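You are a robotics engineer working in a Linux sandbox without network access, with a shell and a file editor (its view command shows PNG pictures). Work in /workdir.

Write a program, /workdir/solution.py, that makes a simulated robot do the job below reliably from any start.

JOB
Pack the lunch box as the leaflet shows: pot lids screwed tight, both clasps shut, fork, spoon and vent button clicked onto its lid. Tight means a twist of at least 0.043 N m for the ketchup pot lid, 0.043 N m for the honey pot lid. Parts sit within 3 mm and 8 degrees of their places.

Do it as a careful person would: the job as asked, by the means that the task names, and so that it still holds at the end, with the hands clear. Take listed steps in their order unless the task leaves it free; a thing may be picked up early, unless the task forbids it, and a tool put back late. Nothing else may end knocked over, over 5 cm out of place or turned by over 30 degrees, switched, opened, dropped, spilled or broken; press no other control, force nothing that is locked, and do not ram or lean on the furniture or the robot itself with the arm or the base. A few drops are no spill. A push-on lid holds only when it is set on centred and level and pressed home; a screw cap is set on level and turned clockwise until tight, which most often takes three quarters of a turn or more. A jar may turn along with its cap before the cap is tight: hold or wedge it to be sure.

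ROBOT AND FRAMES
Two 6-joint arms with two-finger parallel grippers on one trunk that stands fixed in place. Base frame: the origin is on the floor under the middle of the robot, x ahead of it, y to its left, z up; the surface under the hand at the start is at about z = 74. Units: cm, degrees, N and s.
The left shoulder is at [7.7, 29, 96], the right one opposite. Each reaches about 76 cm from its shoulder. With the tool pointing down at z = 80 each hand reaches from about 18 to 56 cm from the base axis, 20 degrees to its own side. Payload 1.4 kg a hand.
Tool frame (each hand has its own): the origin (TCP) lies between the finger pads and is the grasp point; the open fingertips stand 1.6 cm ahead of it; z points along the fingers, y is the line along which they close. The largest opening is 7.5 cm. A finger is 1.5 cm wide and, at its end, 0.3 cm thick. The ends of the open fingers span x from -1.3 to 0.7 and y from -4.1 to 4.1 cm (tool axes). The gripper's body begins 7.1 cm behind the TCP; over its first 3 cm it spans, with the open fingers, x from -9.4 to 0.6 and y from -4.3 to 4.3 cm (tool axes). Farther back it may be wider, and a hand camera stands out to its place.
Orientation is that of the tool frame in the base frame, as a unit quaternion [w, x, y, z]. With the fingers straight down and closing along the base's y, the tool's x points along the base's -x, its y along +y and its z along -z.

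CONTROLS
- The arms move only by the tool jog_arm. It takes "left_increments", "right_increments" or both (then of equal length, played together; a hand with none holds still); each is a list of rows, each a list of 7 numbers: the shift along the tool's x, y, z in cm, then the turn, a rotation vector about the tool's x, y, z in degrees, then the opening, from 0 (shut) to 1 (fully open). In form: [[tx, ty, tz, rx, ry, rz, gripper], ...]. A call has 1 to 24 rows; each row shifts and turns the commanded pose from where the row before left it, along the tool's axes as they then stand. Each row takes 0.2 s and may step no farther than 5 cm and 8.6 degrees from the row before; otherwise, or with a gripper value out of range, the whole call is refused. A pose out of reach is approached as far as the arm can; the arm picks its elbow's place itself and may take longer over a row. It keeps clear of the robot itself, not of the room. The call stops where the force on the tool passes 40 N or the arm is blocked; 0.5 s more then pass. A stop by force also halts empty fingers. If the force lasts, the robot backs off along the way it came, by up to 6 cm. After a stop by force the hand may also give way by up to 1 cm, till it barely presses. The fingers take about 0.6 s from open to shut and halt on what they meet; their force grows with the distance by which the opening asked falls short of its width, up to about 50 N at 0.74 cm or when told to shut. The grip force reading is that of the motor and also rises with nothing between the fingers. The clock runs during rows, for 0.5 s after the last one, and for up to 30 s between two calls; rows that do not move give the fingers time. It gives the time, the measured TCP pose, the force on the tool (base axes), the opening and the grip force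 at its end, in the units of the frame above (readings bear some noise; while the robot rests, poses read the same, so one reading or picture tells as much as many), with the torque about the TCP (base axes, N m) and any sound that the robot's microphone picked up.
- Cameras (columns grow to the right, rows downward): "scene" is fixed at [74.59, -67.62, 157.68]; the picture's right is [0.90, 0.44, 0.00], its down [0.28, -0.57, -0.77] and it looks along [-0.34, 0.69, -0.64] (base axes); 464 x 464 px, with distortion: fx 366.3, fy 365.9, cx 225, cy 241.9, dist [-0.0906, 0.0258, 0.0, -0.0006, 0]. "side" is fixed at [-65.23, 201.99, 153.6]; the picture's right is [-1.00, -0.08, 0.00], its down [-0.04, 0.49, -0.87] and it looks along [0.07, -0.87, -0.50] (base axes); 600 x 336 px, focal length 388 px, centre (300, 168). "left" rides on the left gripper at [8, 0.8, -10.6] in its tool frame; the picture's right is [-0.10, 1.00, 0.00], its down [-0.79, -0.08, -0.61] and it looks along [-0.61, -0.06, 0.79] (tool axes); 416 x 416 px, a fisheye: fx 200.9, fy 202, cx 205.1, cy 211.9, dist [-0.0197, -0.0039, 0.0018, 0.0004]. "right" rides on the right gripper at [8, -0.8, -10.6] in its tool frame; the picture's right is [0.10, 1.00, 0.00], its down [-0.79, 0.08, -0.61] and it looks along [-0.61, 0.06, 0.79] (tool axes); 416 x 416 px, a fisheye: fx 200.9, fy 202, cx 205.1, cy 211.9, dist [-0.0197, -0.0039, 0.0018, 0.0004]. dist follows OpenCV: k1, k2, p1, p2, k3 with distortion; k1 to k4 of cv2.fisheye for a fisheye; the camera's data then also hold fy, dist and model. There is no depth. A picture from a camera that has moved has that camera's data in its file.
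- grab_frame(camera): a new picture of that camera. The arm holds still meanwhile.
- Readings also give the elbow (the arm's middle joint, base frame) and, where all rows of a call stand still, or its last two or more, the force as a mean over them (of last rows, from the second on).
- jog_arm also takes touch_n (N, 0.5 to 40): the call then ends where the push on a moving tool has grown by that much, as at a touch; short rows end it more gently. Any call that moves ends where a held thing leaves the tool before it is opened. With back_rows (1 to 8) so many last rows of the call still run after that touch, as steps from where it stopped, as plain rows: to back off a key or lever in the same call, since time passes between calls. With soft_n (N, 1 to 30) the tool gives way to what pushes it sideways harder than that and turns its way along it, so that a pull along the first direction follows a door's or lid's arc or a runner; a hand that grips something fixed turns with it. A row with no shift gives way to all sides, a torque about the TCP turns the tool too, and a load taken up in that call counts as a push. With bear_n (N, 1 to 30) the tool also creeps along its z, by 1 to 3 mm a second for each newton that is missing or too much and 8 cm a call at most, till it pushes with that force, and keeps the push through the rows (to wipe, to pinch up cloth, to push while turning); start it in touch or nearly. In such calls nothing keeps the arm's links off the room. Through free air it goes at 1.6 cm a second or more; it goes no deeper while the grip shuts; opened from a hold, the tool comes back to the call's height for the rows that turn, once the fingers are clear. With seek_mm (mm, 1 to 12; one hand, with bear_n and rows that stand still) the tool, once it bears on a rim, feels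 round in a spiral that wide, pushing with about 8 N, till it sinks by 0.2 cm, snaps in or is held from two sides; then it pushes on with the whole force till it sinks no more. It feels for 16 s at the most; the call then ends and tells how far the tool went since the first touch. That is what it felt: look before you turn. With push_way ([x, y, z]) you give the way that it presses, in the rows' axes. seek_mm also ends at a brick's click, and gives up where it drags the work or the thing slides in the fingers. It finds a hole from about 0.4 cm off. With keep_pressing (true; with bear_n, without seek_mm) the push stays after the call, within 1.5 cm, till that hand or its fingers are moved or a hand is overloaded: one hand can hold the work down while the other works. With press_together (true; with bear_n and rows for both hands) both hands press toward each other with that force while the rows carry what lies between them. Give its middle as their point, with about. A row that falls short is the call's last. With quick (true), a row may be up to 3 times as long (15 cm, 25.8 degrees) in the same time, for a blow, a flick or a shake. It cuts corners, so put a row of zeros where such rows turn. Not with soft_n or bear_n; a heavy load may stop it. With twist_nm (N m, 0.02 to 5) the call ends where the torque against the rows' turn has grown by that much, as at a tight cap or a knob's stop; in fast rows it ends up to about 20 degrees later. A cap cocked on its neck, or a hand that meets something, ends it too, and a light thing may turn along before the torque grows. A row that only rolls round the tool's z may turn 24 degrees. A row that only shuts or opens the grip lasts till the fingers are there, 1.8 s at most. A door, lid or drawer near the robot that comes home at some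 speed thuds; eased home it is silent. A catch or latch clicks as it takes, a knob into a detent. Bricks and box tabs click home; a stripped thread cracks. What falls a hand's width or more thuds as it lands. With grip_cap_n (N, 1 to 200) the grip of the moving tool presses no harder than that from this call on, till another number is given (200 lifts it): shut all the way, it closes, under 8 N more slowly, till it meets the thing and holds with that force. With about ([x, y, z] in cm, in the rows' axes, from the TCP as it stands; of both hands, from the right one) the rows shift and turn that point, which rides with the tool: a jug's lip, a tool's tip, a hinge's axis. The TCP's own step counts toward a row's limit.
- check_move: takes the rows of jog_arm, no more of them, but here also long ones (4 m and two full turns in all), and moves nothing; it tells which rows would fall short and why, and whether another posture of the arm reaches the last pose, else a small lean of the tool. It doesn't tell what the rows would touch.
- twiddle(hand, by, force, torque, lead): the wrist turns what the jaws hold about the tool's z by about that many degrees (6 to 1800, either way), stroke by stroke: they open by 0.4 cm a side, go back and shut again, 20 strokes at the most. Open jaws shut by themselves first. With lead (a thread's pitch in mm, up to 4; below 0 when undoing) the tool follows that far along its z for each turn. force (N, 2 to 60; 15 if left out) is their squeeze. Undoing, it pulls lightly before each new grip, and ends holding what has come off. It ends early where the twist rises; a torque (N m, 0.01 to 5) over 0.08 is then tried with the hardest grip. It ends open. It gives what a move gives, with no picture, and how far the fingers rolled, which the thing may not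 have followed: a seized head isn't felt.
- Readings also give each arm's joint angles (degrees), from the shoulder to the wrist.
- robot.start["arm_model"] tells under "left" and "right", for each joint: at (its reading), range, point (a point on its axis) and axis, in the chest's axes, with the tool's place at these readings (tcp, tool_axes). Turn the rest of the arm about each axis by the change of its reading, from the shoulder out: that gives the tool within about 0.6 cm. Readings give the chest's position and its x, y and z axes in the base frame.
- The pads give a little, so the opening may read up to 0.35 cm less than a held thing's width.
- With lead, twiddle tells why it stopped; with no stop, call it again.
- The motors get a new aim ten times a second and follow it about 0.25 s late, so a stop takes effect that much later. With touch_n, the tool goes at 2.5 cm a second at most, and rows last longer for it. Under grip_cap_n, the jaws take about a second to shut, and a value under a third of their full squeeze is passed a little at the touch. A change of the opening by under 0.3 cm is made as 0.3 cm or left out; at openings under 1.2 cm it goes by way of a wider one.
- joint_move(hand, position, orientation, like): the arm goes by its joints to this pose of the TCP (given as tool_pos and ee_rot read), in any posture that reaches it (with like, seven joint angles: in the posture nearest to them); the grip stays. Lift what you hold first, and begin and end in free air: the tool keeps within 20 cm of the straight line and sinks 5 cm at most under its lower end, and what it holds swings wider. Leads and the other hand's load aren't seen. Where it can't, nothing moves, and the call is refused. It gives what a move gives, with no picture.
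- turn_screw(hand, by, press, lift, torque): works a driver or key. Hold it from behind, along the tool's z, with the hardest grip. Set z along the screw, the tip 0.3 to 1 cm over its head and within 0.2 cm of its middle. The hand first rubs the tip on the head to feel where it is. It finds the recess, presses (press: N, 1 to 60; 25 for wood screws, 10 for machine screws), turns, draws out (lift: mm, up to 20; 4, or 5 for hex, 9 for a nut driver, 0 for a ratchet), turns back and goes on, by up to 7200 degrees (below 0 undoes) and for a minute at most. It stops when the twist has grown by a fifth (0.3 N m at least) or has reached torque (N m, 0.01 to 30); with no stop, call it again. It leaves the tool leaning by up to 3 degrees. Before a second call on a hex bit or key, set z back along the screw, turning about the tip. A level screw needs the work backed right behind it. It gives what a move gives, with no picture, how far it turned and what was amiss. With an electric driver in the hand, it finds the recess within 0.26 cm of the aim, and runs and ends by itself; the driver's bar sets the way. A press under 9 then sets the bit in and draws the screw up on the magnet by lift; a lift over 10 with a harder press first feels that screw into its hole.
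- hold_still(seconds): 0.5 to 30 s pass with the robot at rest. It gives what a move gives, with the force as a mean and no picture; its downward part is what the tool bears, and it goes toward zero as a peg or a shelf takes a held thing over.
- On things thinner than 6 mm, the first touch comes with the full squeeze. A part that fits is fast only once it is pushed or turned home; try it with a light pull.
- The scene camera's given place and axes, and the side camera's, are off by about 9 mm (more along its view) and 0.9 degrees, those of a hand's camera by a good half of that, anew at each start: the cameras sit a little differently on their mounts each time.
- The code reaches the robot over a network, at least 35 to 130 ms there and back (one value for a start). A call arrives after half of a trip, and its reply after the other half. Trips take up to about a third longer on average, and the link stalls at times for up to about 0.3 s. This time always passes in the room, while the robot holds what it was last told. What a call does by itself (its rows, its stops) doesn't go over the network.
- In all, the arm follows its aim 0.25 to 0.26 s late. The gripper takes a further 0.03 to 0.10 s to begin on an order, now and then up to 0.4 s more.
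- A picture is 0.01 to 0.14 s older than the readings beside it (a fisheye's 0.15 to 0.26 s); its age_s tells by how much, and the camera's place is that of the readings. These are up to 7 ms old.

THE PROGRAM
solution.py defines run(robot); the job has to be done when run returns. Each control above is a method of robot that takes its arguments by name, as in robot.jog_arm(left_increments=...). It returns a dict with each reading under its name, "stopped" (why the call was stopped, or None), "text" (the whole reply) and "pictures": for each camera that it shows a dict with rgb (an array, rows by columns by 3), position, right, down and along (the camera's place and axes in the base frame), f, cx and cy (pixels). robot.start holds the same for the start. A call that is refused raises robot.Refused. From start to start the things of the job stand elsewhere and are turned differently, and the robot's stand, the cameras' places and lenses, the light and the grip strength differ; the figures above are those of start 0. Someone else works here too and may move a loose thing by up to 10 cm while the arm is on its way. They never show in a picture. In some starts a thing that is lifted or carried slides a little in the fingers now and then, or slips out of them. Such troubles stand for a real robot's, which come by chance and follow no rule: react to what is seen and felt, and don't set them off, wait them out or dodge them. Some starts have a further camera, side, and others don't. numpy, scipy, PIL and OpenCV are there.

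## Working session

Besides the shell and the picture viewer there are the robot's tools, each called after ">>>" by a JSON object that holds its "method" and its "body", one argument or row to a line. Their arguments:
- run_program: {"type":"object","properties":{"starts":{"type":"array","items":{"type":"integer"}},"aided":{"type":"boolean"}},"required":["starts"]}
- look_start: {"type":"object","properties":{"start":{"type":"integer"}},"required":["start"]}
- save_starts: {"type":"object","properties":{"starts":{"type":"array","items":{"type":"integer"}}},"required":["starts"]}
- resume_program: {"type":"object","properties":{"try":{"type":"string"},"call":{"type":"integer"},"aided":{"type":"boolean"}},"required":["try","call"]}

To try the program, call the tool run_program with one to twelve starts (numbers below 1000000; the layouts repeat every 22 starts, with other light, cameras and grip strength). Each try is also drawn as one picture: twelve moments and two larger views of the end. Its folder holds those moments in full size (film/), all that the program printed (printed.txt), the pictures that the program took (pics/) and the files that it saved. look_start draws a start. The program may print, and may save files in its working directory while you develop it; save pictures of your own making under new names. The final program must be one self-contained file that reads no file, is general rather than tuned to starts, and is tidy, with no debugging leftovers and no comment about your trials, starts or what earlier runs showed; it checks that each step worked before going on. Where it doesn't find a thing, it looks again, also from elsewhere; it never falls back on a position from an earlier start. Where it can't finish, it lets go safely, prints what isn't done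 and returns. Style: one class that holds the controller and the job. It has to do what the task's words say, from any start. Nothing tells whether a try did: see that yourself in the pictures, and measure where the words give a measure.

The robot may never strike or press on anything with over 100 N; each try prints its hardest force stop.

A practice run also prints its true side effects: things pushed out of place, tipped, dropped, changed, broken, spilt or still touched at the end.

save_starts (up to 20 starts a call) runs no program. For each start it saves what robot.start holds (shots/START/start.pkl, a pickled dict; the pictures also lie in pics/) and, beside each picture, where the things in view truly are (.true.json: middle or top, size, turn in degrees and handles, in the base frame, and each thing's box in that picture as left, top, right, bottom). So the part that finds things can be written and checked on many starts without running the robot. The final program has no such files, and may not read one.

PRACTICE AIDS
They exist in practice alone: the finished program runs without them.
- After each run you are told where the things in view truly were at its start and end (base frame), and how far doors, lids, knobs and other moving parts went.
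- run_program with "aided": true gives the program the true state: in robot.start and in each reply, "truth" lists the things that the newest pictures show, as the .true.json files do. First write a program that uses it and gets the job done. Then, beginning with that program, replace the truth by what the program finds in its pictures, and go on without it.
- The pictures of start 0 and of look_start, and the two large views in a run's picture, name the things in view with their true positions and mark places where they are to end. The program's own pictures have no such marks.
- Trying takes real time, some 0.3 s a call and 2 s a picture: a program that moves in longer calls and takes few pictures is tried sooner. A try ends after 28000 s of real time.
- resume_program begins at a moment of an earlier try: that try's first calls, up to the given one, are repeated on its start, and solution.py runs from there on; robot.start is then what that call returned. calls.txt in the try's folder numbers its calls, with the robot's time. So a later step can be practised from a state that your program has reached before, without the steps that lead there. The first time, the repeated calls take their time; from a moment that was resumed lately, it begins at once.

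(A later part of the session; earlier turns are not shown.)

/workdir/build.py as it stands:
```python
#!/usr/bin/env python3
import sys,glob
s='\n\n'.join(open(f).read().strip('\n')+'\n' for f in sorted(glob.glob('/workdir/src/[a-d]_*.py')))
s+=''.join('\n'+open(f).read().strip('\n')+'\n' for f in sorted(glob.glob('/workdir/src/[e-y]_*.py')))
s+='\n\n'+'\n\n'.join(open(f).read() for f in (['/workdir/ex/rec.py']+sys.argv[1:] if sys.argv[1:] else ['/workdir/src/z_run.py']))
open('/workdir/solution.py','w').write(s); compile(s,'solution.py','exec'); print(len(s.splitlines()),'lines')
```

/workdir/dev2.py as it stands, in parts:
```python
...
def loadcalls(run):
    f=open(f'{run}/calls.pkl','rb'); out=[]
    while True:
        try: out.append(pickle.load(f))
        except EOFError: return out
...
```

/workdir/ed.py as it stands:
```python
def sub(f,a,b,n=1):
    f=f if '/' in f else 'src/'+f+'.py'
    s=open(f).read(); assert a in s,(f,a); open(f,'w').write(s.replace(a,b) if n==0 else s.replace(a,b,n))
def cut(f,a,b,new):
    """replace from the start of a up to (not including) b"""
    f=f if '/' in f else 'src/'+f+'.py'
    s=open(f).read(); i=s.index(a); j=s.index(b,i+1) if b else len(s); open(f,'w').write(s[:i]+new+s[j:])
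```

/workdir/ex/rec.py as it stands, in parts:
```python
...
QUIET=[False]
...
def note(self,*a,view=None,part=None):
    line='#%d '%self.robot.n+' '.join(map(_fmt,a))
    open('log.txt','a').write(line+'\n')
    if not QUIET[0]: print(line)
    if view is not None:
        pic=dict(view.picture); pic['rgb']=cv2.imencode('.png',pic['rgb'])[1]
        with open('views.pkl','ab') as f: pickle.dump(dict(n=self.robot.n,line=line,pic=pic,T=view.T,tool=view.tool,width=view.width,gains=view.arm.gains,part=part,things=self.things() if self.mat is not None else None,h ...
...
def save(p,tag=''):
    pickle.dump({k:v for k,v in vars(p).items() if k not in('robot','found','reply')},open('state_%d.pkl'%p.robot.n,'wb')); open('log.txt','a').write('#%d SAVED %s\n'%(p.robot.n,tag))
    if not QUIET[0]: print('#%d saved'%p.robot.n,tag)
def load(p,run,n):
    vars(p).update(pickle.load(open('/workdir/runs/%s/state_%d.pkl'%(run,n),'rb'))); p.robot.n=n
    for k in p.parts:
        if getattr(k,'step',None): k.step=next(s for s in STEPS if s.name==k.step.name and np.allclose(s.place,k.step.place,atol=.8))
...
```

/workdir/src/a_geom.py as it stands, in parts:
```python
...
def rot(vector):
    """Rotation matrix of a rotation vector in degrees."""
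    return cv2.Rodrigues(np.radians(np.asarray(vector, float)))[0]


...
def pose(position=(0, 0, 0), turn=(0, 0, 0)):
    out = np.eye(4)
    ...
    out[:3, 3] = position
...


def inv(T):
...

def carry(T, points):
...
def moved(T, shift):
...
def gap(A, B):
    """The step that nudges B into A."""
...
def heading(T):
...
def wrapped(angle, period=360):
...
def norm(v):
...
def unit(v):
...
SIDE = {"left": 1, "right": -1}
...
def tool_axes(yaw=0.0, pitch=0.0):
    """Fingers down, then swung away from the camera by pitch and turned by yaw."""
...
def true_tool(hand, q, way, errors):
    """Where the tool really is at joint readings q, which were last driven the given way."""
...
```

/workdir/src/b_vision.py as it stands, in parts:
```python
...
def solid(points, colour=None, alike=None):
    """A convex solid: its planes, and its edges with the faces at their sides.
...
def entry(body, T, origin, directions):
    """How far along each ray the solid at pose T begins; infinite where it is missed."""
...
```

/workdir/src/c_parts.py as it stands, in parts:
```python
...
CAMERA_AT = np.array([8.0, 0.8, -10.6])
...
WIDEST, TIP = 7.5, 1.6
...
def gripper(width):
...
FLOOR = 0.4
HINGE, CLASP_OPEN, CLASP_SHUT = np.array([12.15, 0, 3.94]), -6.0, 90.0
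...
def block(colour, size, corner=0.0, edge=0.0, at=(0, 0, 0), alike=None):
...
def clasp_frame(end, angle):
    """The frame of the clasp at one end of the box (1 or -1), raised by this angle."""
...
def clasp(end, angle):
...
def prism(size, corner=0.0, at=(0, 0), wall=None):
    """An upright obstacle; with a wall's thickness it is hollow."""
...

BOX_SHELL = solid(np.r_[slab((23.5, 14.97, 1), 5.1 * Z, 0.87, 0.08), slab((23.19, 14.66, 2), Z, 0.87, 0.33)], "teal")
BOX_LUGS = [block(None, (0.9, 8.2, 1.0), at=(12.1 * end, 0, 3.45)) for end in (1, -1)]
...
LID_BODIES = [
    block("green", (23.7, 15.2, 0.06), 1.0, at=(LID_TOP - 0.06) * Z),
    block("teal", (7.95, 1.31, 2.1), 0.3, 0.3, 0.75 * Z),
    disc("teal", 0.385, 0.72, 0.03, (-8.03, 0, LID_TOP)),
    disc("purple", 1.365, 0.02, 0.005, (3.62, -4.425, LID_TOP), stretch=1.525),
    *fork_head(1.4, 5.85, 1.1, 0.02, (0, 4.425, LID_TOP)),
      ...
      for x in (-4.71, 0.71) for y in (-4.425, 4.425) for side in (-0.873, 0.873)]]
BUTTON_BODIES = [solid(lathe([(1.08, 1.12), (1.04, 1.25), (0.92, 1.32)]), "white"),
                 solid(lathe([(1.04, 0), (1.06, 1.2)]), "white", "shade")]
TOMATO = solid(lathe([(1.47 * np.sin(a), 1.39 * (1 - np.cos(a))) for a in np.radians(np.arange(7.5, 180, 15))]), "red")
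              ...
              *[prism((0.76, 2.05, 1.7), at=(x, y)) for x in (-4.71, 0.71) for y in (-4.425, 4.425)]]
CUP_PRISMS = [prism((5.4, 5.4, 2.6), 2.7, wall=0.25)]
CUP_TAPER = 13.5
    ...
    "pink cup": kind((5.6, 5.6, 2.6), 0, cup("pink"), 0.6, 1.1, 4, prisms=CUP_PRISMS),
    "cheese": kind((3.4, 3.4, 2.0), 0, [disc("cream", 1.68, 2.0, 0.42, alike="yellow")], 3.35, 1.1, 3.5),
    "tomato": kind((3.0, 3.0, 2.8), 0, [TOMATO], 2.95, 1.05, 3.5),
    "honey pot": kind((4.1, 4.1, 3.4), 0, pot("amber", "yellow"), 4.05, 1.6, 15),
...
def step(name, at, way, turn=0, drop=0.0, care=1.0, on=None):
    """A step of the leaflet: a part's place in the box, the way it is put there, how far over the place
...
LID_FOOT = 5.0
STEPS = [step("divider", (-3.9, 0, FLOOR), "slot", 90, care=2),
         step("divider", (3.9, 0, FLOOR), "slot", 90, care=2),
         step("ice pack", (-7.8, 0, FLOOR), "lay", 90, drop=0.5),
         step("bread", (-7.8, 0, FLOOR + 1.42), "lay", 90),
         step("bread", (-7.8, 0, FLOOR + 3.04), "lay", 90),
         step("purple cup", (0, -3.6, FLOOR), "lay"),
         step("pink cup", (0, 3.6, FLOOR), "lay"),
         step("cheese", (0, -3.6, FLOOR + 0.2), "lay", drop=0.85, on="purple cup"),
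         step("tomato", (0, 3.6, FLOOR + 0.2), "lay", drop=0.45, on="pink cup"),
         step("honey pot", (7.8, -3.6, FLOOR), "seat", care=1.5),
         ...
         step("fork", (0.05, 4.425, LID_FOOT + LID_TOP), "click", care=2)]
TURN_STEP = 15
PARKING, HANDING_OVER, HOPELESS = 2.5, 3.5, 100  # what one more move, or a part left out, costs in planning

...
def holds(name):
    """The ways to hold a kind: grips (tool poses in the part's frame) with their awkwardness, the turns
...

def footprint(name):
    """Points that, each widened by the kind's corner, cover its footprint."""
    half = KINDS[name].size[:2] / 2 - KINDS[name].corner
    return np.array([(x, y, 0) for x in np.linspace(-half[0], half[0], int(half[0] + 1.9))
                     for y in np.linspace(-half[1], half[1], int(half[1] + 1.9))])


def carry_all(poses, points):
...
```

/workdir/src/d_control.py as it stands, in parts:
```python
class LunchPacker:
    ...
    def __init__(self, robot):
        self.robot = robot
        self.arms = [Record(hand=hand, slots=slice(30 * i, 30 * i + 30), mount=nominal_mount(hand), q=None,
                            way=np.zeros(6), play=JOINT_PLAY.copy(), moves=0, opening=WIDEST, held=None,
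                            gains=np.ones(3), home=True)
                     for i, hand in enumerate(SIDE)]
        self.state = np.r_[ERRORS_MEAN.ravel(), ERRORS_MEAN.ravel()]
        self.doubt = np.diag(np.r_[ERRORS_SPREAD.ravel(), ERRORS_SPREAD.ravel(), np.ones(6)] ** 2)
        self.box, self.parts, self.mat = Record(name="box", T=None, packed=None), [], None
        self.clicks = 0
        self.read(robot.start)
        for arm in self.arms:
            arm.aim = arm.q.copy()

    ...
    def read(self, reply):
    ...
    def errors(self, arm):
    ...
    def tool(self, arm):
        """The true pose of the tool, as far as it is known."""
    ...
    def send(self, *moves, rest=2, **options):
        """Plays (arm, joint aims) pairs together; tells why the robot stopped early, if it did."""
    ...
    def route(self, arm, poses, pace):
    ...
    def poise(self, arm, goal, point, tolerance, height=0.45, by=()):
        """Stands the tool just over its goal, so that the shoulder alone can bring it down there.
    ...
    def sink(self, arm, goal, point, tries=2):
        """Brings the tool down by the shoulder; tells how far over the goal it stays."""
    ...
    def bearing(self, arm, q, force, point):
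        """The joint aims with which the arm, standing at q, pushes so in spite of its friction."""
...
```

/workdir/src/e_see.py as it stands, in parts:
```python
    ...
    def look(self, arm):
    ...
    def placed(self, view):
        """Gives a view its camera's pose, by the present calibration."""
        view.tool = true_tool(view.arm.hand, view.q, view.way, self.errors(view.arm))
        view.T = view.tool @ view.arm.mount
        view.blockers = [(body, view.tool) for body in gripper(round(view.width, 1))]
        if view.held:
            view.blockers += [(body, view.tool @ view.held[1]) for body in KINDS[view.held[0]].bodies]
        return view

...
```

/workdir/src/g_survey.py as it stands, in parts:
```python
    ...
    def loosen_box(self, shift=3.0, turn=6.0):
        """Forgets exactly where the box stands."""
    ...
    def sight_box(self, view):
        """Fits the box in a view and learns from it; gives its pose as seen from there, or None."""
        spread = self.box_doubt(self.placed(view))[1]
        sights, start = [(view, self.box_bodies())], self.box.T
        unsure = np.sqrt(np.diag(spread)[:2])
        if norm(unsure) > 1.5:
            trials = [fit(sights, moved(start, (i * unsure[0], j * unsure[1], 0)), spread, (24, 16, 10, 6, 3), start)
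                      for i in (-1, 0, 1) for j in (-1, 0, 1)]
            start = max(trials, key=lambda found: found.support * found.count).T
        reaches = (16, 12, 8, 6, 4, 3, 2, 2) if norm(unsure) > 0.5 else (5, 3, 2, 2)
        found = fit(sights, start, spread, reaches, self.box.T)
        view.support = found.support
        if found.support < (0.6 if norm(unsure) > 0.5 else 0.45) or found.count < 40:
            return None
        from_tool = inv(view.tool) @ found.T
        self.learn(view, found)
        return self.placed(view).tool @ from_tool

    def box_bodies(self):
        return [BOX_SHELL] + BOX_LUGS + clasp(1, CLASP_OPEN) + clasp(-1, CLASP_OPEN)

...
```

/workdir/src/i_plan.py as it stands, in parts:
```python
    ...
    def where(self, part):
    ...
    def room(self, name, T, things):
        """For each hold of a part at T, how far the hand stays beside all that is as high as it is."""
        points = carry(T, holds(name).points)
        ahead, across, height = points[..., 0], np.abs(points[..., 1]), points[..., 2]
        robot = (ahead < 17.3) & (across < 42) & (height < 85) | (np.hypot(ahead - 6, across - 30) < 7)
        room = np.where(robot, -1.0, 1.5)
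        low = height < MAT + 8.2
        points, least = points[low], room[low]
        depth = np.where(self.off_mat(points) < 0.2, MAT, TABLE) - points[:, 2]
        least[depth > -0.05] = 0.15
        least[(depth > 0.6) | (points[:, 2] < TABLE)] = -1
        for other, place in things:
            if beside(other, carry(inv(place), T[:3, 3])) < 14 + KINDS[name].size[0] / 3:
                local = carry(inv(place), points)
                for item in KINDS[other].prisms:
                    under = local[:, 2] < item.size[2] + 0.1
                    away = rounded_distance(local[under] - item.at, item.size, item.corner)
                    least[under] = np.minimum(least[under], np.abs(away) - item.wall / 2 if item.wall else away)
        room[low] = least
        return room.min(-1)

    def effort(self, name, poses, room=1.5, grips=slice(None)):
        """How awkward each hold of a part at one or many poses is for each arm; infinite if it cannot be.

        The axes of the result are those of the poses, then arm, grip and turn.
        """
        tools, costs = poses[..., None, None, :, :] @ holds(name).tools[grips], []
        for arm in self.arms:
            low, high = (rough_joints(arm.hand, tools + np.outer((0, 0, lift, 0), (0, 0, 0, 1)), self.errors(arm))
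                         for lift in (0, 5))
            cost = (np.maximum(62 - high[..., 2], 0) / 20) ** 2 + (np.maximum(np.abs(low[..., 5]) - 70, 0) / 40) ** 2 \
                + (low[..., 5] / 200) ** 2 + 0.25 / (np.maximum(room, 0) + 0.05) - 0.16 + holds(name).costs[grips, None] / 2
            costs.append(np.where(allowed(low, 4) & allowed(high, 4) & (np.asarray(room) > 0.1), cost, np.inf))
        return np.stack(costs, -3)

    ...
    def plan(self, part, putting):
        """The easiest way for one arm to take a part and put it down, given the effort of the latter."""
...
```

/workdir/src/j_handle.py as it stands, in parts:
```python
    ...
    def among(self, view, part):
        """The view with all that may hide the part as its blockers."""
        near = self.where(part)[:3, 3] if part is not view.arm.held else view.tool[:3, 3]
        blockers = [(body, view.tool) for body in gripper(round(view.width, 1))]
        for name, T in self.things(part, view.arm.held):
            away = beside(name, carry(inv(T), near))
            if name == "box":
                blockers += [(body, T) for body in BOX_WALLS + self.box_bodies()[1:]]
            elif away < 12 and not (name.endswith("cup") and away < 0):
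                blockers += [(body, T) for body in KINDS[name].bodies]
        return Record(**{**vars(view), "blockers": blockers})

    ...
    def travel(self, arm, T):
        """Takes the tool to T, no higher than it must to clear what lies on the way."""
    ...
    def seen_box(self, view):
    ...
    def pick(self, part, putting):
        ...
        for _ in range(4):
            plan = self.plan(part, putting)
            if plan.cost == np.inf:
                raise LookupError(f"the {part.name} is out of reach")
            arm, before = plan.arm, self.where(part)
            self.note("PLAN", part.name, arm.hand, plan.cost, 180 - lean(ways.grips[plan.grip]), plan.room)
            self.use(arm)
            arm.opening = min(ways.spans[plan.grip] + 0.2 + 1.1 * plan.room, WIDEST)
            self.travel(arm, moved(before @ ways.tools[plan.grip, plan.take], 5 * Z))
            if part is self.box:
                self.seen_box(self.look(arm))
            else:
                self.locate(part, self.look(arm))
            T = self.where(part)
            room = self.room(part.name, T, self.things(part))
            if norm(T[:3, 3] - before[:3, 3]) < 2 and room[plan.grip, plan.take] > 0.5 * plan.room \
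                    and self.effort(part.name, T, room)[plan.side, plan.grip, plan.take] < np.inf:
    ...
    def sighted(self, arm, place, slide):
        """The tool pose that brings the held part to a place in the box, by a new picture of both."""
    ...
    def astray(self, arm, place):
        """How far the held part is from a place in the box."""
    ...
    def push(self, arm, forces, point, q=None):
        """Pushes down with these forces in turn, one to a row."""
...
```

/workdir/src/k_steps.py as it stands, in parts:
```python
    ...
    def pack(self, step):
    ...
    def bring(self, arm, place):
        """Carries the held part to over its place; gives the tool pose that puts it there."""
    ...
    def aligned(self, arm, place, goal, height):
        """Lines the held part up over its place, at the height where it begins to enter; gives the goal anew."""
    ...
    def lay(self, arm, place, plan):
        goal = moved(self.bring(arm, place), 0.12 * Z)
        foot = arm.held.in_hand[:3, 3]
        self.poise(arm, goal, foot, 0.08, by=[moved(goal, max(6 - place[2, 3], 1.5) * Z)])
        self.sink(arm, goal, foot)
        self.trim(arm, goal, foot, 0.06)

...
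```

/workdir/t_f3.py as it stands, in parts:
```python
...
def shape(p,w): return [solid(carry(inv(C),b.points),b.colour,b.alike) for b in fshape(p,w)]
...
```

```bash
cd /workdir && cat runs/024_start3/log.txt; python3 vv.py 024_start3 251 z8; cat dev2.py; tail -30 runs/023_start3/log.txt
```

```text
#248 PLAN cheese right 2.06 14.00 1.50
#251 locate cheese [-.89 -.16 .18 -.85 23.3 -.29] 0.02 0.38 0.21
#251 EXC LookupError('the cheese is not where it was') locate:1485 < pick:1535 < fetch:1628 < pack:1634 < run:1772 < run:1761
wall 6 cpu 1
from dev import *
NEEDED=[s.name for s in STEPS]
def packer(start,robot=None):
    s=''.join(open(f).read().strip('\n')+'\n\n' for f in sorted(glob.glob('/workdir/src/[d-y]_*.py')))
    import dev
    exec(compile(s,'cls','exec'),vars(dev))
    return dev.LunchPacker(robot or Record(start=start))
def logviews(p,run,s):
    L=pickle.load(open(f'{run}/log.pkl','rb')); st=pickle.load(open(f'shots/{s}/start.pkl','rb')); cmd={h:toolpose(st,h) for h in SIDE}; out=[]
    for e in L:
        if e[0]=='jog':
            for r in e[2]: cmd[e[1]]=cmd[e[1]]@pose(r[:3],r[3:6])
        elif e[0]=='pic' and e[1] in SIDE:
            arm=p.arms[list(SIDE).index(e[1])]; p.read(e[3]); arm.aim=inverse(e[1],cmd[e[1]])
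            if arm.aim is None or np.abs(arm.aim-arm.q).max()>3: arm.aim=arm.q
            p.robot=Record(grab_frame=lambda camera:e[2]); out.append(p.look(arm))
    return out
def unpack(d):
    v=make_view(d['pic'],d['T']); v.tool=d['tool']; v.width=d['width']; v.blockers=[(b,v.tool) for b in gripper(round(v.width,1))]; return v
def zoom(v,P,size,sc=8,items=(),pts=(),gam=.8,n=420):
    """a pinhole picture looking at P, upright, `size` cm wide"""
    e=v.T[:3,3]; f=unit(np.array(P,float)-e); r=unit(np.cross(f,Z)); d=np.cross(f,r); k=size/n
    i,j=np.meshgrid(np.arange(n)-n/2,np.arange(n)-n/2); G=np.array(P)+i[...,None]*k*r+j[...,None]*k*d
    im=cv2.remap(v.picture['rgb'].astype(np.float32),project(v,G).astype(np.float32),None,cv2.INTER_LANCZOS4); im=np.ascontiguousarray((255*(im/255).clip(0,1)**gam).astype(np.uint8)[...,::-1])
    D=norm(np.array(P)-e)
    def px(Q): Q=np.array(Q,float)-e; return np.c_[Q@r,Q@d]/(Q@f)[:,None]*D/k+n/2
    for bodies,T in items:
        l=outline(v,bodies,T,spacing=1.5)
        if l is None: continue
        ee,w=find_edges(v,l,2)
        for p,a,b in zip(px(l.points),ee,w): cv2.circle(im,tuple(np.int32(p*16)),16,(255,255,255) if b>.5 and abs(a)<1 else (0,0,0),-1,cv2.LINE_AA,4)
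    for Q in pts:
        for p in px(Q): cv2.circle(im,tuple(np.int32(p*16)),20,(0,255,255),-1,cv2.LINE_AA,4)
    return im
def loadcalls(run):
    f=open(f'{run}/calls.pkl','rb'); out=[]
    while True:
        try: out.append(pickle.load(f))
        except EOFError: return out
def runpic(run,n,cam):
    d=json.load(open(f'{run}/pics/{n:03d}_{cam}.json')); d['rgb']=cv2.imread(f'{run}/pics/{n:03d}_{cam}.png')[...,::-1]; return d
def rundir(s): return sorted(glob.glob(f'/workdir/runs/01[347]_start{s}'))[0]
def surveyed(s,run=None):
    """packer and its views from a logged run"""
    run=run or rundir(s); C=loadcalls(run); p=packer(C[0][2]); out=[]
    fs=[f for f in sorted(glob.glob(run+'/pics/*.png'),key=lambda f:int(os.path.basename(f).split('_')[0])) if not os.path.basename(f).startswith('000_')]
    for name,k,r in C[1:]:
        if name=='grab_frame':
            f=fs.pop(0); n,cam=os.path.basename(f)[:-4].split('_'); pic=runpic(run,int(n),cam)
            if cam in SIDE:
                p.robot=Record(grab_frame=lambda camera:{'pictures':{cam:pic}}); out.append(p.look(p.arms[list(SIDE).index(cam)]))
        elif 'left_tool_pos' in r: p.read(r)
    return p,out
TN={'lunch box':'box','egg bread finger':'bread','pink snack cup':'pink cup','purple snack cup':'purple cup','cherry tomato':'tomato','round cheese':'cheese','lunch box lid':'box lid','lunch fork':'fork','lunch spoon':'spoon'}
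def ready(s):
    p,V=surveyed(s); p.state,p.doubt,A,T=pickle.load(open(f'v/cal{s}.pkl','rb')); p.box=Record(name='box',T=T)
    for a,(m,g) in zip(p.arms,A): a.mount,a.gains=m,g
    for v in V: vars(v).update(vars(make_view(v.picture,v.T,v.arm.gains))); p.placed(v)
    return p,V
#219 picked [-.11 .11 -.02 -.40 .17 .57] 0.67 2.90
#223 measure purple cup [-.06 -.16 .00 -1.32 -.35 -.09] 0.29 0.39
#230 put [-.07 .14 .21 .29 -.00 .03] 71.12 0.70
#233 inspect purple cup [0.01 .32 .06 -.08 .20 -.90] 0.94 0.45
#233 END purple cup [0.01 .32 .06 -.08 .20 -.90] [0.04 -3.36 .40 25.0 .00]
#233 SAVED purple cup
#233 PLAN pink cup right 0.77 13.50 1.50
#235 locate pink cup [-.06 -.10 .11 .01 -.35 2.94] 0.25 0.85 0.32
#237 down [-.05 -.09 -.08 -.21 .05 .33]
#238 picked [-.01 -.14 -.07 -.35 -.07 .35] 0.59 4.00
#241 measure pink cup [-.15 .25 .22 2.47 5.63 -.04] 0.72 0.33
#245 put [-.01 .28 .22 1.22 -.27 .06] 109.19 0.46
#248 inspect pink cup [-.11 .01 .09 .11 .27 1.29] 0.93 0.47
#248 END pink cup [-.11 .01 .09 .11 .27 1.29] [-.19 3.53 .40 9.00 .00]
#248 SAVED pink cup
#248 PLAN cheese right 3.08 21.00 1.50
#251 locate cheese [-.26 -.17 .03 -1.21 1.24 .03] 22.09 0.95 0.36
#253 down [-.06 .06 .03 .27 -.24 -.27]
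#254 picked [-.11 -.08 -.17 -.11 .03 -.31] 3.23 7.10
#257 measure cheese [-.06 .05 .13 .05 1.89 -.02] 0.63 0.29
#262 locate cheese [0.03 -.00 -.01 -.03 .16 -.24] 0.03 0.92 0.26
#262 PLAN cheese right 1.36 14.00 1.50
#264 locate cheese [-.04 .04 .03 -.03 -.00 -1.23] 0.01 0.86 0.28
#267 down [-.10 .04 -.06 -.38 .16 -.21]
#268 picked [-.12 .03 -.07 -.38 .16 -.22] 3.17 7.50
#271 measure cheese [0.13 .00 -.19 -.03 -2.22 .18] 0.91 0.30
#275 put [0.00 .14 .11 .76 -.01 -.10] 105.93 0.19
#278 inspect cheese [-.01 .00 .00 .00 -.00 -.00] 0.00 0.44
#278 EXC LookupError('the cheese is not where it was') inspect:1474 < pack:1626 < run:1716 < run:1703
wall 230 cpu 6
```

View /workdir/v/a.png

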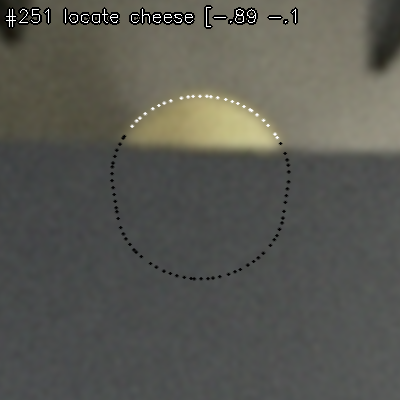

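```bash
cd /workdir && python3 vv.py 024_start3 251; cat dev.py; python3 - <<'E'
from dev2 import *
f=open('runs/024_start3/views.pkl','rb'); d=pickle.load(f); print(d['T'],d['tool'],d['part'])
E
```

```text
import os
os.environ["OMP_NUM_THREADS"]=os.environ["OPENBLAS_NUM_THREADS"]="1"
import glob,pickle,json,sys,os,time
for f in sorted(glob.glob('/workdir/src/[a-c]_*.py')): exec(compile(open(f).read(),f,'exec'))
np.set_printoptions(precision=2,suppress=True,linewidth=200)
def campose(p):
    u,_,v=np.linalg.svd(np.array([p['right'],p['down'],p['along']],float).T); return pose(p['position'],u@v)
def toolpose(r,h):
    q=r[h+'_ee_rot']; return pose(r[h+'_tool_pos'],Rotation.from_quat([*q[1:],q[0]]).as_matrix())
def runpics(run):
    L=pickle.load(open(f'{run}/log.pkl','rb'))
    return [(e[1],e[2]['pictures'][e[1]],e[3]) for e in L if e[0]=='pic']
def draw(view,items,sc=3,crop=None,pts=(),flip=True):
    im=cv2.resize(view.picture['rgb'][...,::-1].astype(np.uint8),None,fx=sc,fy=sc,interpolation=cv2.INTER_CUBIC)
    for bodies,T in items:
        l=outline(view,bodies,T,spacing=2.)
        if l is None: continue
        e,w=find_edges(view,l,2)
        for p,ee,ww in zip(l.pixels,e,w):
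            cv2.circle(im,tuple(np.int32(((p+.5)*sc-.5)*16)),12 if sc<4 else 20,(255,255,255) if ww>.5 and abs(ee)<1 else (255,0,255),-1,cv2.LINE_AA,4)
    for P in pts:
        for p in project(view,np.array(P,float)): cv2.circle(im,tuple(np.int32(((p+.5)*sc-.5)*16)),14,(0,255,255),-1,cv2.LINE_AA,4)
    if crop is not None:
        x0,y0,x1,y1=[int(v) for v in crop]; o=np.zeros(((y1-y0)*sc,(x1-x0)*sc,3),np.uint8)
        a=im[max(y0,0)*sc:y1*sc,max(x0,0)*sc:x1*sc]; o[max(-y0,0)*sc:,max(-x0,0)*sc:][:a.shape[0],:a.shape[1]]=a; im=o
    return np.ascontiguousarray(im[::-1,::-1] if flip else im)
def sheet(ims,cols,out='/workdir/v/a.png'):
    ims=list(ims)
    while len(ims)%cols: ims.append(ims[0]*0)
    cv2.imwrite(out,np.vstack([np.hstack(ims[i:i+cols]) for i in range(0,len(ims),cols)]))
def label(im,t,y=22):
    cv2.putText(im,str(t),(4,y),0,.6,(0,0,0),4); cv2.putText(im,str(t),(4,y),0,.6,(255,255,255),1); return im
from scipy.spatial import cKDTree
def bundle(shape,par,obs,poses,spreads,reaches=(3,3,2,2),psig=0.3,fixed=(),quiet=False,prior=None):
    """shape(par,arg)->bodies; obs: (view,group,arg); poses[group], spreads[group]"""
    par=dict(par); names=[k for k in par if k not in fixed]; p0=dict(par); prior=prior or dict(poses); poses=dict(poses); G=list(poses); n=len(names)
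    for reach in reaches:
        cache={}
        def sh(k,arg):
            if (k,arg) not in cache: cache[k,arg]=shape({**par,k:par[k]+.02} if k else par,arg)
            return cache[k,arg]
        terms=[]
        for v,g,arg in obs:
            l=outline(v,sh(None,arg),poses[g],2.5)
            if l is None: continue
            e,w=find_edges(v,l,reach); J=np.zeros((len(e),n+6)); J[:,n:]=slopes(v,l,poses[g]); v0=Record(**{**vars(v),'blockers':[]})
            for i,k in enumerate(names):
                m=outline(v0,sh(k,arg),poses[g],.7)
                if m is None: continue
                d,j=cKDTree(m.pixels).query(l.pixels); ok=(d<1.2)&(np.sum(m.normals[j]*l.normals,1)>.95)
                J[:,i]=np.where(ok,np.sum((m.pixels[j]-l.pixels)*unit(l.normals+m.normals[j]),1)/.02,0)
            J[:,:n]*=np.abs(J[:,:n])>.3
            terms.append((g,J,e,w))
        N=n+6*len(G); step=np.zeros(N)
        for width in (reach,.5*reach,.3*reach):
            A=np.zeros((N,N));b=np.zeros(N); res=[]
            for g,J,e,w in terms:
                ix=np.r_[np.arange(n),n+6*G.index(g)+np.arange(6)]; r=e-J@step[ix]
                t=w/(1+(r/max(width,.8))**2)**2/max(.7,.4*reach*(reach>3))**2; A[np.ix_(ix,ix)]+=J.T@(J*t[:,None]); b[ix]+=J.T@(t*e); res.append(np.c_[r,w])
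            for i,k in enumerate(names): A[i,i]+=1/psig**2; b[i]-=(par[k]-p0[k])/psig**2
            for i,g in enumerate(G):
                ix=n+6*i+np.arange(6); W=1/np.square(spreads[g]); A[ix,ix]+=W; b[ix]-=W*gap(poses[g],prior[g])
            step=np.linalg.solve(A,b)
        for i,k in enumerate(names): par[k]+=step[i]
        for i,g in enumerate(G): poses[g]=nudged(poses[g],step[n+6*i:n+6*i+6])
        res=np.concatenate(res); m=res[:,1]*(np.abs(res[:,0])<1.2)
        if not quiet: print('reach',reach,'support %.2f miss %.2f'%(m.mean(),np.sqrt(m@res[:,0]**2/m.sum())))
    sd=np.sqrt(np.diag(np.linalg.inv(A)))
    print(', '.join('%s=%.3f(%d)'%(k,par[k],sd[i]*1000) for i,k in enumerate(names)))
    return par,poses
def truth_of(n): return json.load(open(f'/workdir/shots/{n}/pics/000_scene.true.json'))['things']
def tpose(n,name,k=0):
    t=[t for t in truth_of(n) if t['name']==name][k]; return pose((*t['centre'][:2],t['centre'][2]-t['size'][2]/2),(0,0,t['yaw']))
def hview(h,p,r,M,tool=None):
    tool=toolpose(r,h) if tool is None else tool
    v=make_view(p,tool@M); v.blockers=[(b,tool) for b in gripper(round(r[h+'_width'],1))]; v.tool=tool; v.hand=h; v.q=inverse(h,toolpose(r,h)); return v
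def slim(v,cols):
    for c in cols: tint(v,c)
    v.rgb=np.clip(v.rgb,0,255).astype(np.uint8); v.hsv=v.soft=None; return v
[[-0.08  0.69  0.72 12.46]
 [ 1.    0.05  0.06 -2.76]
 [ 0.01  0.73 -0.69 90.95]
 [ 0.    0.    0.    1.  ]] [[-0.99  0.03  0.16 21.77]
 [ 0.03  1.    0.02 -2.25]
 [-0.16  0.02 -0.99 81.98]
 [ 0.    0.    0.    1.  ]] ('cheese', array([[ 1.  ,  0.03, -0.  , 21.89],
       [-0.03,  1.  ,  0.  , -2.27],
       [ 0.  , -0.  ,  1.  , 74.79],
       [ 0.  ,  0.  ,  0.  ,  1.  ]]))
```

View /workdir/v/a.png

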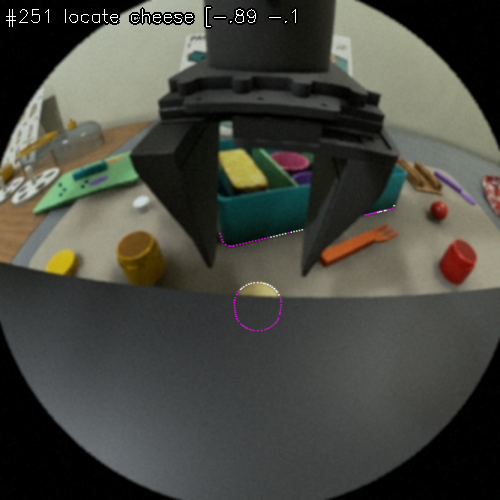

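View /workdir/start0/pics/000_scene.png

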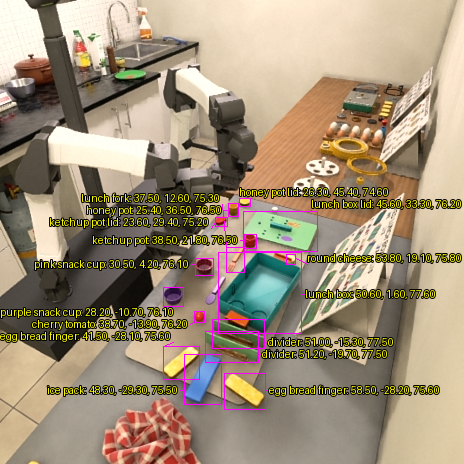

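```bash
cd /workdir
python3 - <<'E'
from ed import *
sub('c_parts','''BOX_SHELL = solid(''','''ROBOT_BODY = block(None, (30, 82, 6), at=(1.8, 0, 80.2))
BOX_SHELL = solid(''')
sub('c_parts','''BUTTON_BODIES = [''','''BUTTON_BODIES = [''')
sub('c_parts','''    block("teal", (7.95, 1.31, 2.1), 0.3, 0.3, 0.75 * Z),''','''    block(None, (23.5, 15.0, 0.9), 1.0, at=0.1 * Z),
    block("teal", (7.95, 1.31, 2.1), 0.3, 0.3, 0.75 * Z),''')
sub('c_parts','''TURN_STEP = 15
''','''LID_ON = [solid(body.points + LID_FOOT * Z, body.colour) for body in LID_BODIES]
TURN_STEP, HOVER = 15, 5.0
''')
sub('e_see','''        view.blockers = [(body, view.tool) for body in gripper(round(view.width, 1))]
''','''        view.blockers = own_body(view)
''')
sub('j_handle','''        blockers = [(body, view.tool) for body in gripper(round(view.width, 1))]
''','''        blockers = own_body(view)
''')
sub('c_parts','''def footprint(name):''','''def own_body(view):
    """What the robot itself hides in a view."""
    return [(body, view.tool) for body in gripper(round(view.width, 1))] + [(ROBOT_BODY, np.eye(4))]


def footprint(name):''')
sub('i_plan','''        room[low] = least
        return room.min(-1)
''','''        room[low] = least
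        eyes = carry_all(T @ holds(name).tools, CAMERA_AT[None]).reshape(-1, 3) + HOVER * Z
        unseen = entry(ROBOT_BODY, np.eye(4), T[:3, 3], unit(eyes - T[:3, 3])) < norm(eyes - T[:3, 3])
        return np.where(unseen.reshape(room.shape[:2]), -1, room.min(-1))
''')
sub('i_plan','for lift in (0, 5))','for lift in (0, HOVER))')
sub('j_handle','plan.take], 5 * Z))','plan.take], HOVER * Z))')
sub('g_survey','''        sights, start = [(view, self.box_bodies())], self.box.T
''','''        sights, start = [(view, self.box_bodies() + LID_ON * self.covered)], self.box.T
''')
sub('g_survey','''clasp(1, CLASP_OPEN) + clasp(-1, CLASP_OPEN)''','''clasp(1, self.clasps[1]) + clasp(-1, self.clasps[-1])''')
sub('d_control','''        self.clicks = 0
''','''        self.clicks, self.covered, self.clasps = 0, False, {1: CLASP_OPEN, -1: CLASP_OPEN}
''')
open('src/k_steps.py','a').write('''
    def press_home(self, arm):
        """Pushes down harder and harder until something clicks; tells whether it did."""
        q, clicks = arm.q.copy(), self.clicks
        for forces in ((5, 9, 9), (13, 17, 17), (21, 25, 25), (28, 31, 31)):
            stopped = self.push(arm, forces, TIP * Z, q)
            self.note("press", forces[-1], gap(self.tool(arm), true_tool(arm.hand, q, arm.way, self.errors(arm))), arm.force)
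            if stopped or self.clicks > clicks:
                break
        if not stopped:
            self.push(arm, (forces[0] / 2, 0, 0), TIP * Z)
        return self.clicks > clicks

    def cover(self, arm, place, plan):
        """The lid hides the box under it, so the box is sighted with the lid held to one side."""
        aside = -11 * self.box.T[:3, 1] * np.sign(self.box.T[0, 1])
        self.travel(arm, moved(self.box.T @ place @ inv(arm.held.in_hand), aside + 2.6 * Z))
        goal, foot = self.sighted(arm, place, 0.3), arm.held.in_hand[:3, 3]
        self.poise(arm, moved(goal, 0.7 * Z), foot, 0.035, by=[moved(goal, 2.2 * Z)])
        self.note("aligned", self.astray(arm, place))
        self.sink(arm, goal, foot)
        self.note("sunk", self.astray(arm, place))
        self.press_home(arm)
        self.covered = True

    def click(self, arm, place, plan):
        goal = self.aligned(arm, place, self.bring(arm, place), 0.75)
        self.sink(arm, goal, arm.held.in_hand[:3, 3])
        self.note("sunk", self.astray(arm, place))
        self.press_home(arm)

    # ------------------------------------------------------------ the clasps

    def clasp_end(self, arm):
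        return int(np.sign(self.box.T[1, 0])) * SIDE[arm.hand]

    def at_clasp(self, arm, axes, radius, angle):
        """The tool pose with the shut fingers' tip at a radius and an angle about the hinge of the arm's clasp."""
        tip = carry(self.box.T @ clasp_frame(self.clasp_end(arm), angle), radius * X)
        return pose(tip - axes @ (TIP * Z), axes)

    def clasp_axes(self, arm):
        """The easiest way for the hand to lean so that its fingers point at the clasp from outside."""
        def awkward(yaw, roll, pitch):
            axes = rot((wrapped(heading(self.box.T) + 90, 180) + yaw) * Z) @ rot(-roll * SIDE[arm.hand] * X) \\
                @ tool_axes(0, pitch)
            joints = [self.joints(arm, self.at_clasp(arm, axes, *at), 6) for at in ((4.5, -15), (2.4, 85), (7, 50))]
            if any(q is None for q in joints):
                return np.inf, axes
            return (max(65 - min(q[2] for q in joints), 0) / 15) ** 2 + (yaw / 20) ** 2 + (pitch / 20) ** 2 \\
                + ((roll - 58) / 12) ** 2, axes
        cost, axes = min((awkward(yaw, roll, pitch) for yaw in (-20, -10, 0, 10, 20) for roll in (46, 52, 58)
                          for pitch in (0, 10, 20, 30)), key=lambda way: way[0])
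        if cost == np.inf:
            raise RuntimeError("a clasp is out of reach")
        return axes

    def swing(self, leans, places, pace):
        """Takes the fingertips of both hands through the same places about their clasps' hinges."""
        return self.send(*[self.route(arm, [self.at_clasp(arm, axes, *at) for at in places], pace)
                           for arm, axes in zip(self.arms, leans)], grip_cap_n=10)

    def shut_clasps(self):
        """Swings both clasps up and pushes them home against each other, so that the box stays put."""
        leans = [self.clasp_axes(arm) for arm in self.arms]
        for arm, axes in zip(self.arms, leans):
            arm.opening, arm.home = 0, False
            self.travel(arm, self.at_clasp(arm, axes, 7, 50))
            self.seen_box(self.look(arm))
        self.swing(leans, [(4.6, 0), (4.2, -18)], 1.5)
        for arm in self.arms:
            view = self.look(arm)
            self.seen_box(view)
            self.note("under", gap(self.tool(arm), self.at_clasp(arm, leans[arm is self.arms[1]], 4.2, -18)), arm.q, view.support, view=view)
        self.swing(leans, [(2.5, -27)] + [(2.35, angle) for angle in range(-10, 80, 17)], 0.7)
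        for arm in self.arms:
            self.note("up", gap(self.tool(arm), self.at_clasp(arm, leans[arm is self.arms[1]], 2.35, 75)), view=self.look(arm))
        clicks = self.clicks
        for force in (4, 8, 12, 16, 20, 24, 28, 31):
            moves = []
            for arm, axes in zip(self.arms, leans):
                q = self.joints(arm, self.at_clasp(arm, axes, 2.3, 81))
                inward = -self.clasp_end(arm) * self.box.T[:3, 0]
                moves.append((arm, [self.bearing(arm, q, force * (inward - 0.2 * Z), TIP * Z)]))
            stopped = self.send(*moves)
            for arm, axes in zip(self.arms, leans):
                self.note("shove", force, gap(self.tool(arm), self.at_clasp(arm, axes, 2.3, 81)), arm.force)
            if stopped or self.clicks >= clicks + 2:
                break
        self.send(*[(arm, np.linspace(arm.aim, arm.q, 4)[1:]) for arm in self.arms], rest=0)
        self.swing(leans, [(4.5, 50), (7, 50)], 1.5)
        self.clasps = {1: CLASP_SHUT, -1: CLASP_SHUT}
        self.loosen_box(0.6, 3)
        for arm in self.arms:
            view = self.look(arm)
            self.seen_box(view)
            self.note("shut", view.support, view=view)
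''')
sub('ex/rec.py',"p.robot.n=n\n","p.robot.n=n\n")
E
cat > ex/e11.py <<'E'
@guarded
def run(p):
    QUIET[0]=True; load(p,'023_start3',248); p.read(p.robot.start)
    for st in STEPS[7:14]:
        p.pack(st); save(p,st.name)
    p.shut_clasps(); save(p,'clasps')
    for st in STEPS[14:]:
        p.pack(st); save(p,st.name)
E
./build.py ex/e11.py
```

```text
1882 lines
```

>>> {"method": "resume_program", "body": {
  "try": "023_start3",
  "call": 248,
  "aided": true
}}

```text
start 3: the program ran to its end; ended at 480 s after 35 calls; force stops 0; side effects: lunch cup1 is still touched; picture: runs/025_start3/film.png
truly, at the start (base frame, cm): lunch box middle [48.5, -9.0, 77.6], turned -90.0 degrees; divider middle [49.0, -29.3, 77.5], turned -90.0 degrees; divider middle [49.0, -33.7, 77.5], turned -90.0 degrees; ice pack middle [55.9, -47.4, 75.2], turned 128.0 degrees; egg bread finger middle [35.4, -47.2, 75.3], turned -95.0 degrees; egg bread finger middle [34.4, -40.9, 75.6], turned -95.0 degrees; pink snack cup middle [24.9, -16.5, 76.1], turned -144.0 degrees; purple snack cup middle [29.3, -31.8, 76.1], turned -139.0 degrees; cherry tomato middle [36.7, -27.5, 76.2], turned -90.0 degrees; round cheese middle [22.5, -2.5, 75.5], turned -86.0 degrees; ketchup pot middle [26.6, -24.2, 76.5], turned 91.0 degrees; honey pot middle [25.7, 8.2, 76.5], turned 161.0 degrees; lunch box lid middle [45.6, 29.4, 76.1], turned -76.0 degrees; ketchup pot lid middle [54.2, 11.2, 75.4], turned -70.0 degrees; honey pot lid middle [24.4, 19.1, 75.4], turned -51.0 degrees; lunch fork middle [36.3, -1.0, 75.3], turned -90.0 degrees
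truly, at the end (base frame, cm): lunch box middle [40.1, -7.0, 77.6], turned -68.0 degrees; divider middle [41.6, -10.5, 77.4], turned -68.0 degrees; divider middle [38.6, -3.3, 77.4], turned -68.0 degrees; ice pack middle [37.0, 0.1, 75.9], turned -67.0 degrees; egg bread finger middle [37.0, 0.3, 79.0], turned -69.0 degrees; egg bread finger middle [36.8, 0.0, 77.4], turned -65.0 degrees; pink snack cup middle [43.3, -5.5, 76.5], turned -59.0 degrees; purple snack cup middle [37.1, -8.1, 81.0], turned -47.0 degrees; cherry tomato middle [36.7, -27.5, 76.2], turned -90.0 degrees; round cheese middle [37.1, -8.0, 81.1], turned -91.0 degrees; ketchup pot middle [26.6, -24.2, 76.5], turned 91.0 degrees; honey pot middle [25.7, 8.2, 76.5], turned 161.0 degrees; lunch box lid middle [45.6, 29.4, 76.1], turned -76.0 degrees; ketchup pot lid middle [54.2, 11.2, 75.4], turned -70.0 degrees; honey pot lid middle [24.4, 19.1, 75.4], turned -51.0 degrees; lunch fork middle [30.2, -12.9, 75.3], turned -60.0 degrees
EXC LookupError('the cheese is not where it was')
```

```bash
cd /workdir && cat runs/025_start3/log.txt; python3 vv.py 025_start3 279 280 281 282 283 z9 raw
```

```text
#248 PLAN cheese right 3.08 21.00 1.50
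#251 locate cheese [-.23 -.17 -.03 -1.57 1.29 -.14] 22.05 0.99 0.31
#253 down [-.04 .03 .06 .27 -.16 -.16]
#254 picked [-.12 -.11 -.19 -.17 .16 -.21] 3.23 6.30
#257 measure cheese [-.03 .05 .10 -.11 1.94 .08] 0.74 0.40
#262 locate cheese [0.02 -.01 .00 -.04 .26 -1.33] 0.05 0.96 0.16
#262 PLAN cheese right 0.65 0.00 1.50
#264 locate cheese [0.01 -.00 .08 .01 .02 -2.03] 0.06 0.88 0.24
#267 down [0.07 .03 .05 -.12 -.42 -.11]
#268 picked [0.07 .03 -.06 -.12 -.43 -.11] 3.15 6.90
#271 measure cheese [0.13 .01 -.20 -.05 -3.90 .02] 0.95 0.23
#280 put [-.01 .03 .20 .47 -.01 .21] 81.36 0.26
#283 inspect cheese [0.09 .05 -.00 -.00 .00 .05] 0.02 0.67
#283 EXC LookupError('the cheese is not where it was') inspect:1505 < pack:1654 < run:1879 < run:1868
wall 58 cpu 2
```

View /workdir/v/a.png

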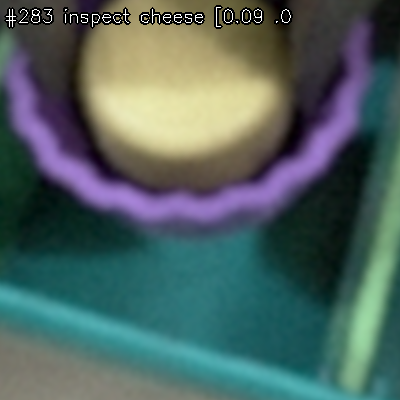

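```bash
cd /workdir && cat t_c.py; python3 t_c.py runs/025_start3 248 right 274-283; python3 - <<'E'
from dev2 import *
C=loadcalls('runs/025_start3')
for t in C[-1][2]['truth']:
    if 'cup' in t['name'] or 'cheese' in t['name']: print(t)
print(C[-3][2]['text'])
f=open('runs/025_start3/views.pkl','rb')
while True:
    try: d=pickle.load(f)
    except EOFError: break
print(d['tool'],d['width'])
E
python3 vv.py 025_start3 271 283
```

```text
from dev2 import *
run=sys.argv[1]; C=loadcalls(run); off=int(sys.argv[2]); h=sys.argv[3]
for rng in sys.argv[4:]:
  a,b=map(int,rng.split('-'))
  for n in range(a,b+1):
    name,k,r=C[n-off]
    if name=='grab_frame': continue
    rows=np.array(k.get(h+'_increments',[[0]*7])); print(n,name[:3],len(rows),'sum',rows[:,:3].sum(0),'pos',np.array(r[h+'_tool_pos']),'q',np.delete(r[h+'_joint angles'],2),'F',np.array(r[h+'_wrist_force']),'w',r[h+'_width'],r[h+'_grasp_force'],(r['stopped'] or '')[:0])
274 jog 2 sum [-0.1   0.18  0.02] pos [37.42 -7.81 79.  ] q [35.7 48.3 81.1 54.5 90.1 -3.5] F [-1.1 -1.2  1.7] w 3.15 7.0 
275 jog 2 sum [ 0.47  0.03 -0.09] pos [37.13 -7.97 78.96] q [35.7 48.2 81.4 54.9 90.  -3.6] F [2.4 2.3 0.2] w 3.15 6.8 
276 jog 2 sum [-0.42 -0.03  0.07] pos [37.28 -7.98 78.77] q [35.6 48.5 81.4 54.4 90.  -3.6] F [3.3 2.3 0. ] w 3.15 6.8 
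277 jog 2 sum [0.06 0.   0.15] pos [37.25 -7.92 78.69] q [35.7 48.6 81.4 54.4 90.  -3.8] F [-0.5 -0.4  3.1] w 3.15 6.9 
278 jog 2 sum [0.04 0.   0.09] pos [37.27 -7.96 78.7 ] q [35.6 48.5 81.4 54.4 90.  -3.8] F [1.2 1.7 1.6] w 3.15 7.1 
279 jog 2 sum [-0.    0.05 -0.  ] pos [37.26 -7.95 78.69] q [35.7 48.6 81.4 54.4 90.  -3.7] F [ 0.2 -0.4  2.8] w 3.15 6.3 
280 jog 2 sum [-0.    0.02  0.  ] pos [37.2  -7.93 78.7 ] q [35.7 48.6 81.4 54.5 90.1 -3.5] F [-1.8 -2.8  3.6] w 3.15 7.0 
281 jog 3 sum [0. 0. 0.] pos [37.03 -7.85 78.78] q [35.7 48.5 81.3 54.8 89.6 -3.3] F [-2.1 -1.1  4.1] w 3.5 0.1 
282 jog 6 sum [-0.1   0.02 -6.03] pos [37.06 -7.82 83.3 ] q [35.7 44.6 77.4 62.7 89.5 -3.3] F [-2.6 -2.4 -2.2] w 3.57 0.2 
{'name': 'pink snack cup', 'centre': [43.3, -5.5, 76.5], 'size': [5.6, 5.6, 2.6], 'yaw': -59.0, 'tilt': 0, 'foot_top_z': [75.2, 77.8]}
{'name': 'purple snack cup', 'centre': [37.1, -8.1, 81.0], 'size': [5.6, 5.6, 2.6], 'yaw': -47.0, 'tilt': 3, 'foot_top_z': [79.4, 82.5]}
{'name': 'round cheese', 'centre': [37.1, -8.0, 81.1], 'size': [3.4, 3.4, 2.0], 'yaw': -91.0, 'tilt': 3, 'foot_top_z': [80.0, 82.2]}
clock: 478.4
left_tool_pos: [25.62, 37.99, 99.18]
left_ee_rot: [0.003, -0.004, 1.0, 0.024]
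left_wrist_force: [0.4, 0.2, 0.7]
left_mean force: [0.39, -0.11, -0.1]
left_torque: [-0.01, -0.05, -0.03]
left_width: 4.77
left_grasp_force: 0.0
left_joint angles: [-16.8, -5.1, 0.0, 106.8, 77.2, 92.6, -16.5]
left_elbow: [5.7, 29.9, 122.31]
right_tool_pos: [37.03, -7.85, 78.78]
right_ee_rot: [-0.04, -0.334, 0.942, -0.008]
right_wrist_force: [-2.1, -1.1, 4.1]
right_mean force: [-0.58, -0.82, 3.12]
right_torque: [0.11, -0.07, 0.06]
right_width: 3.5
right_grasp_force: 0.1
right_joint angles: [35.7, 48.5, 0.0, 81.3, 54.8, 89.6, -3.3]
right_elbow: [23.69, -17.29, 113.51]
right joints allow a turn about the tool's z of: [120.0, -120.0]
chest position: [0.03, -0.0, 96.0]
chest axes: [[1.0, 0.0, 0.0001], [0.0, 1.0, 0.0], [-0.0001, 0.0, 1.0]]
[[-0.78 -0.62 -0.05 37.  ]
 [-0.62  0.79 -0.03 -7.46]
 [ 0.06  0.01 -1.   83.37]
 [ 0.    0.    0.    1.  ]] 3.57
```

View /workdir/v/a.png

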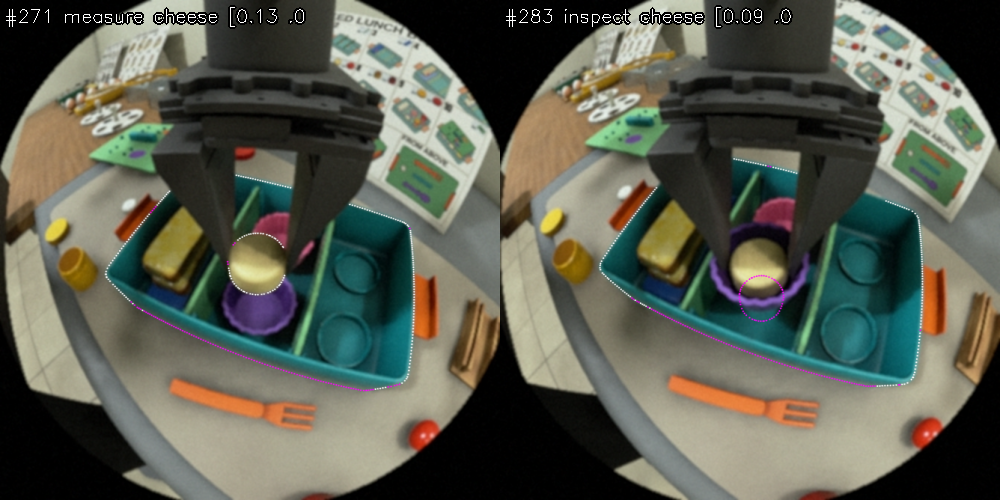

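```bash
cd /workdir && python3 - <<'E'
from ed import *
sub('c_parts','prism((5.4, 5.4, 2.6), 2.7, wall=0.25)','prism((5.0, 5.0, 2.6), 2.5, wall=0.6)')
sub('c_parts','''(0, -3.6, FLOOR + 0.2), "lay", drop=0.85''','''(0, -3.6, FLOOR + 0.35), "lay", drop=1.2''')
sub('c_parts','''(0, 3.6, FLOOR + 0.2), "lay", drop=0.45''','''(0, 3.6, FLOOR + 0.3), "lay", drop=1.35''')
sub('c_parts','''alike="yellow")], 3.35, 1.1, 3.5)''','''alike="yellow")], 3.35, 1.2, 3.5)''')
sub('c_parts','''[TOMATO], 2.95, 1.05, 3.5)''','''[TOMATO], 2.95, 1.1, 3.5)''')
sub('k_steps','''        goal = moved(self.bring(arm, place), 0.12 * Z)
''','''        goal = moved(self.bring(arm, place), 0.12 * Z)
        if arm.held.step.drop:  # here it is the fingers that must not go deeper
            goal[2, 3] = (self.seen @ place @ holds(arm.held.name).grips[plan.grip])[2, 3]
''')
E
./build.py ex/e11.py
```

```text
1884 lines
```

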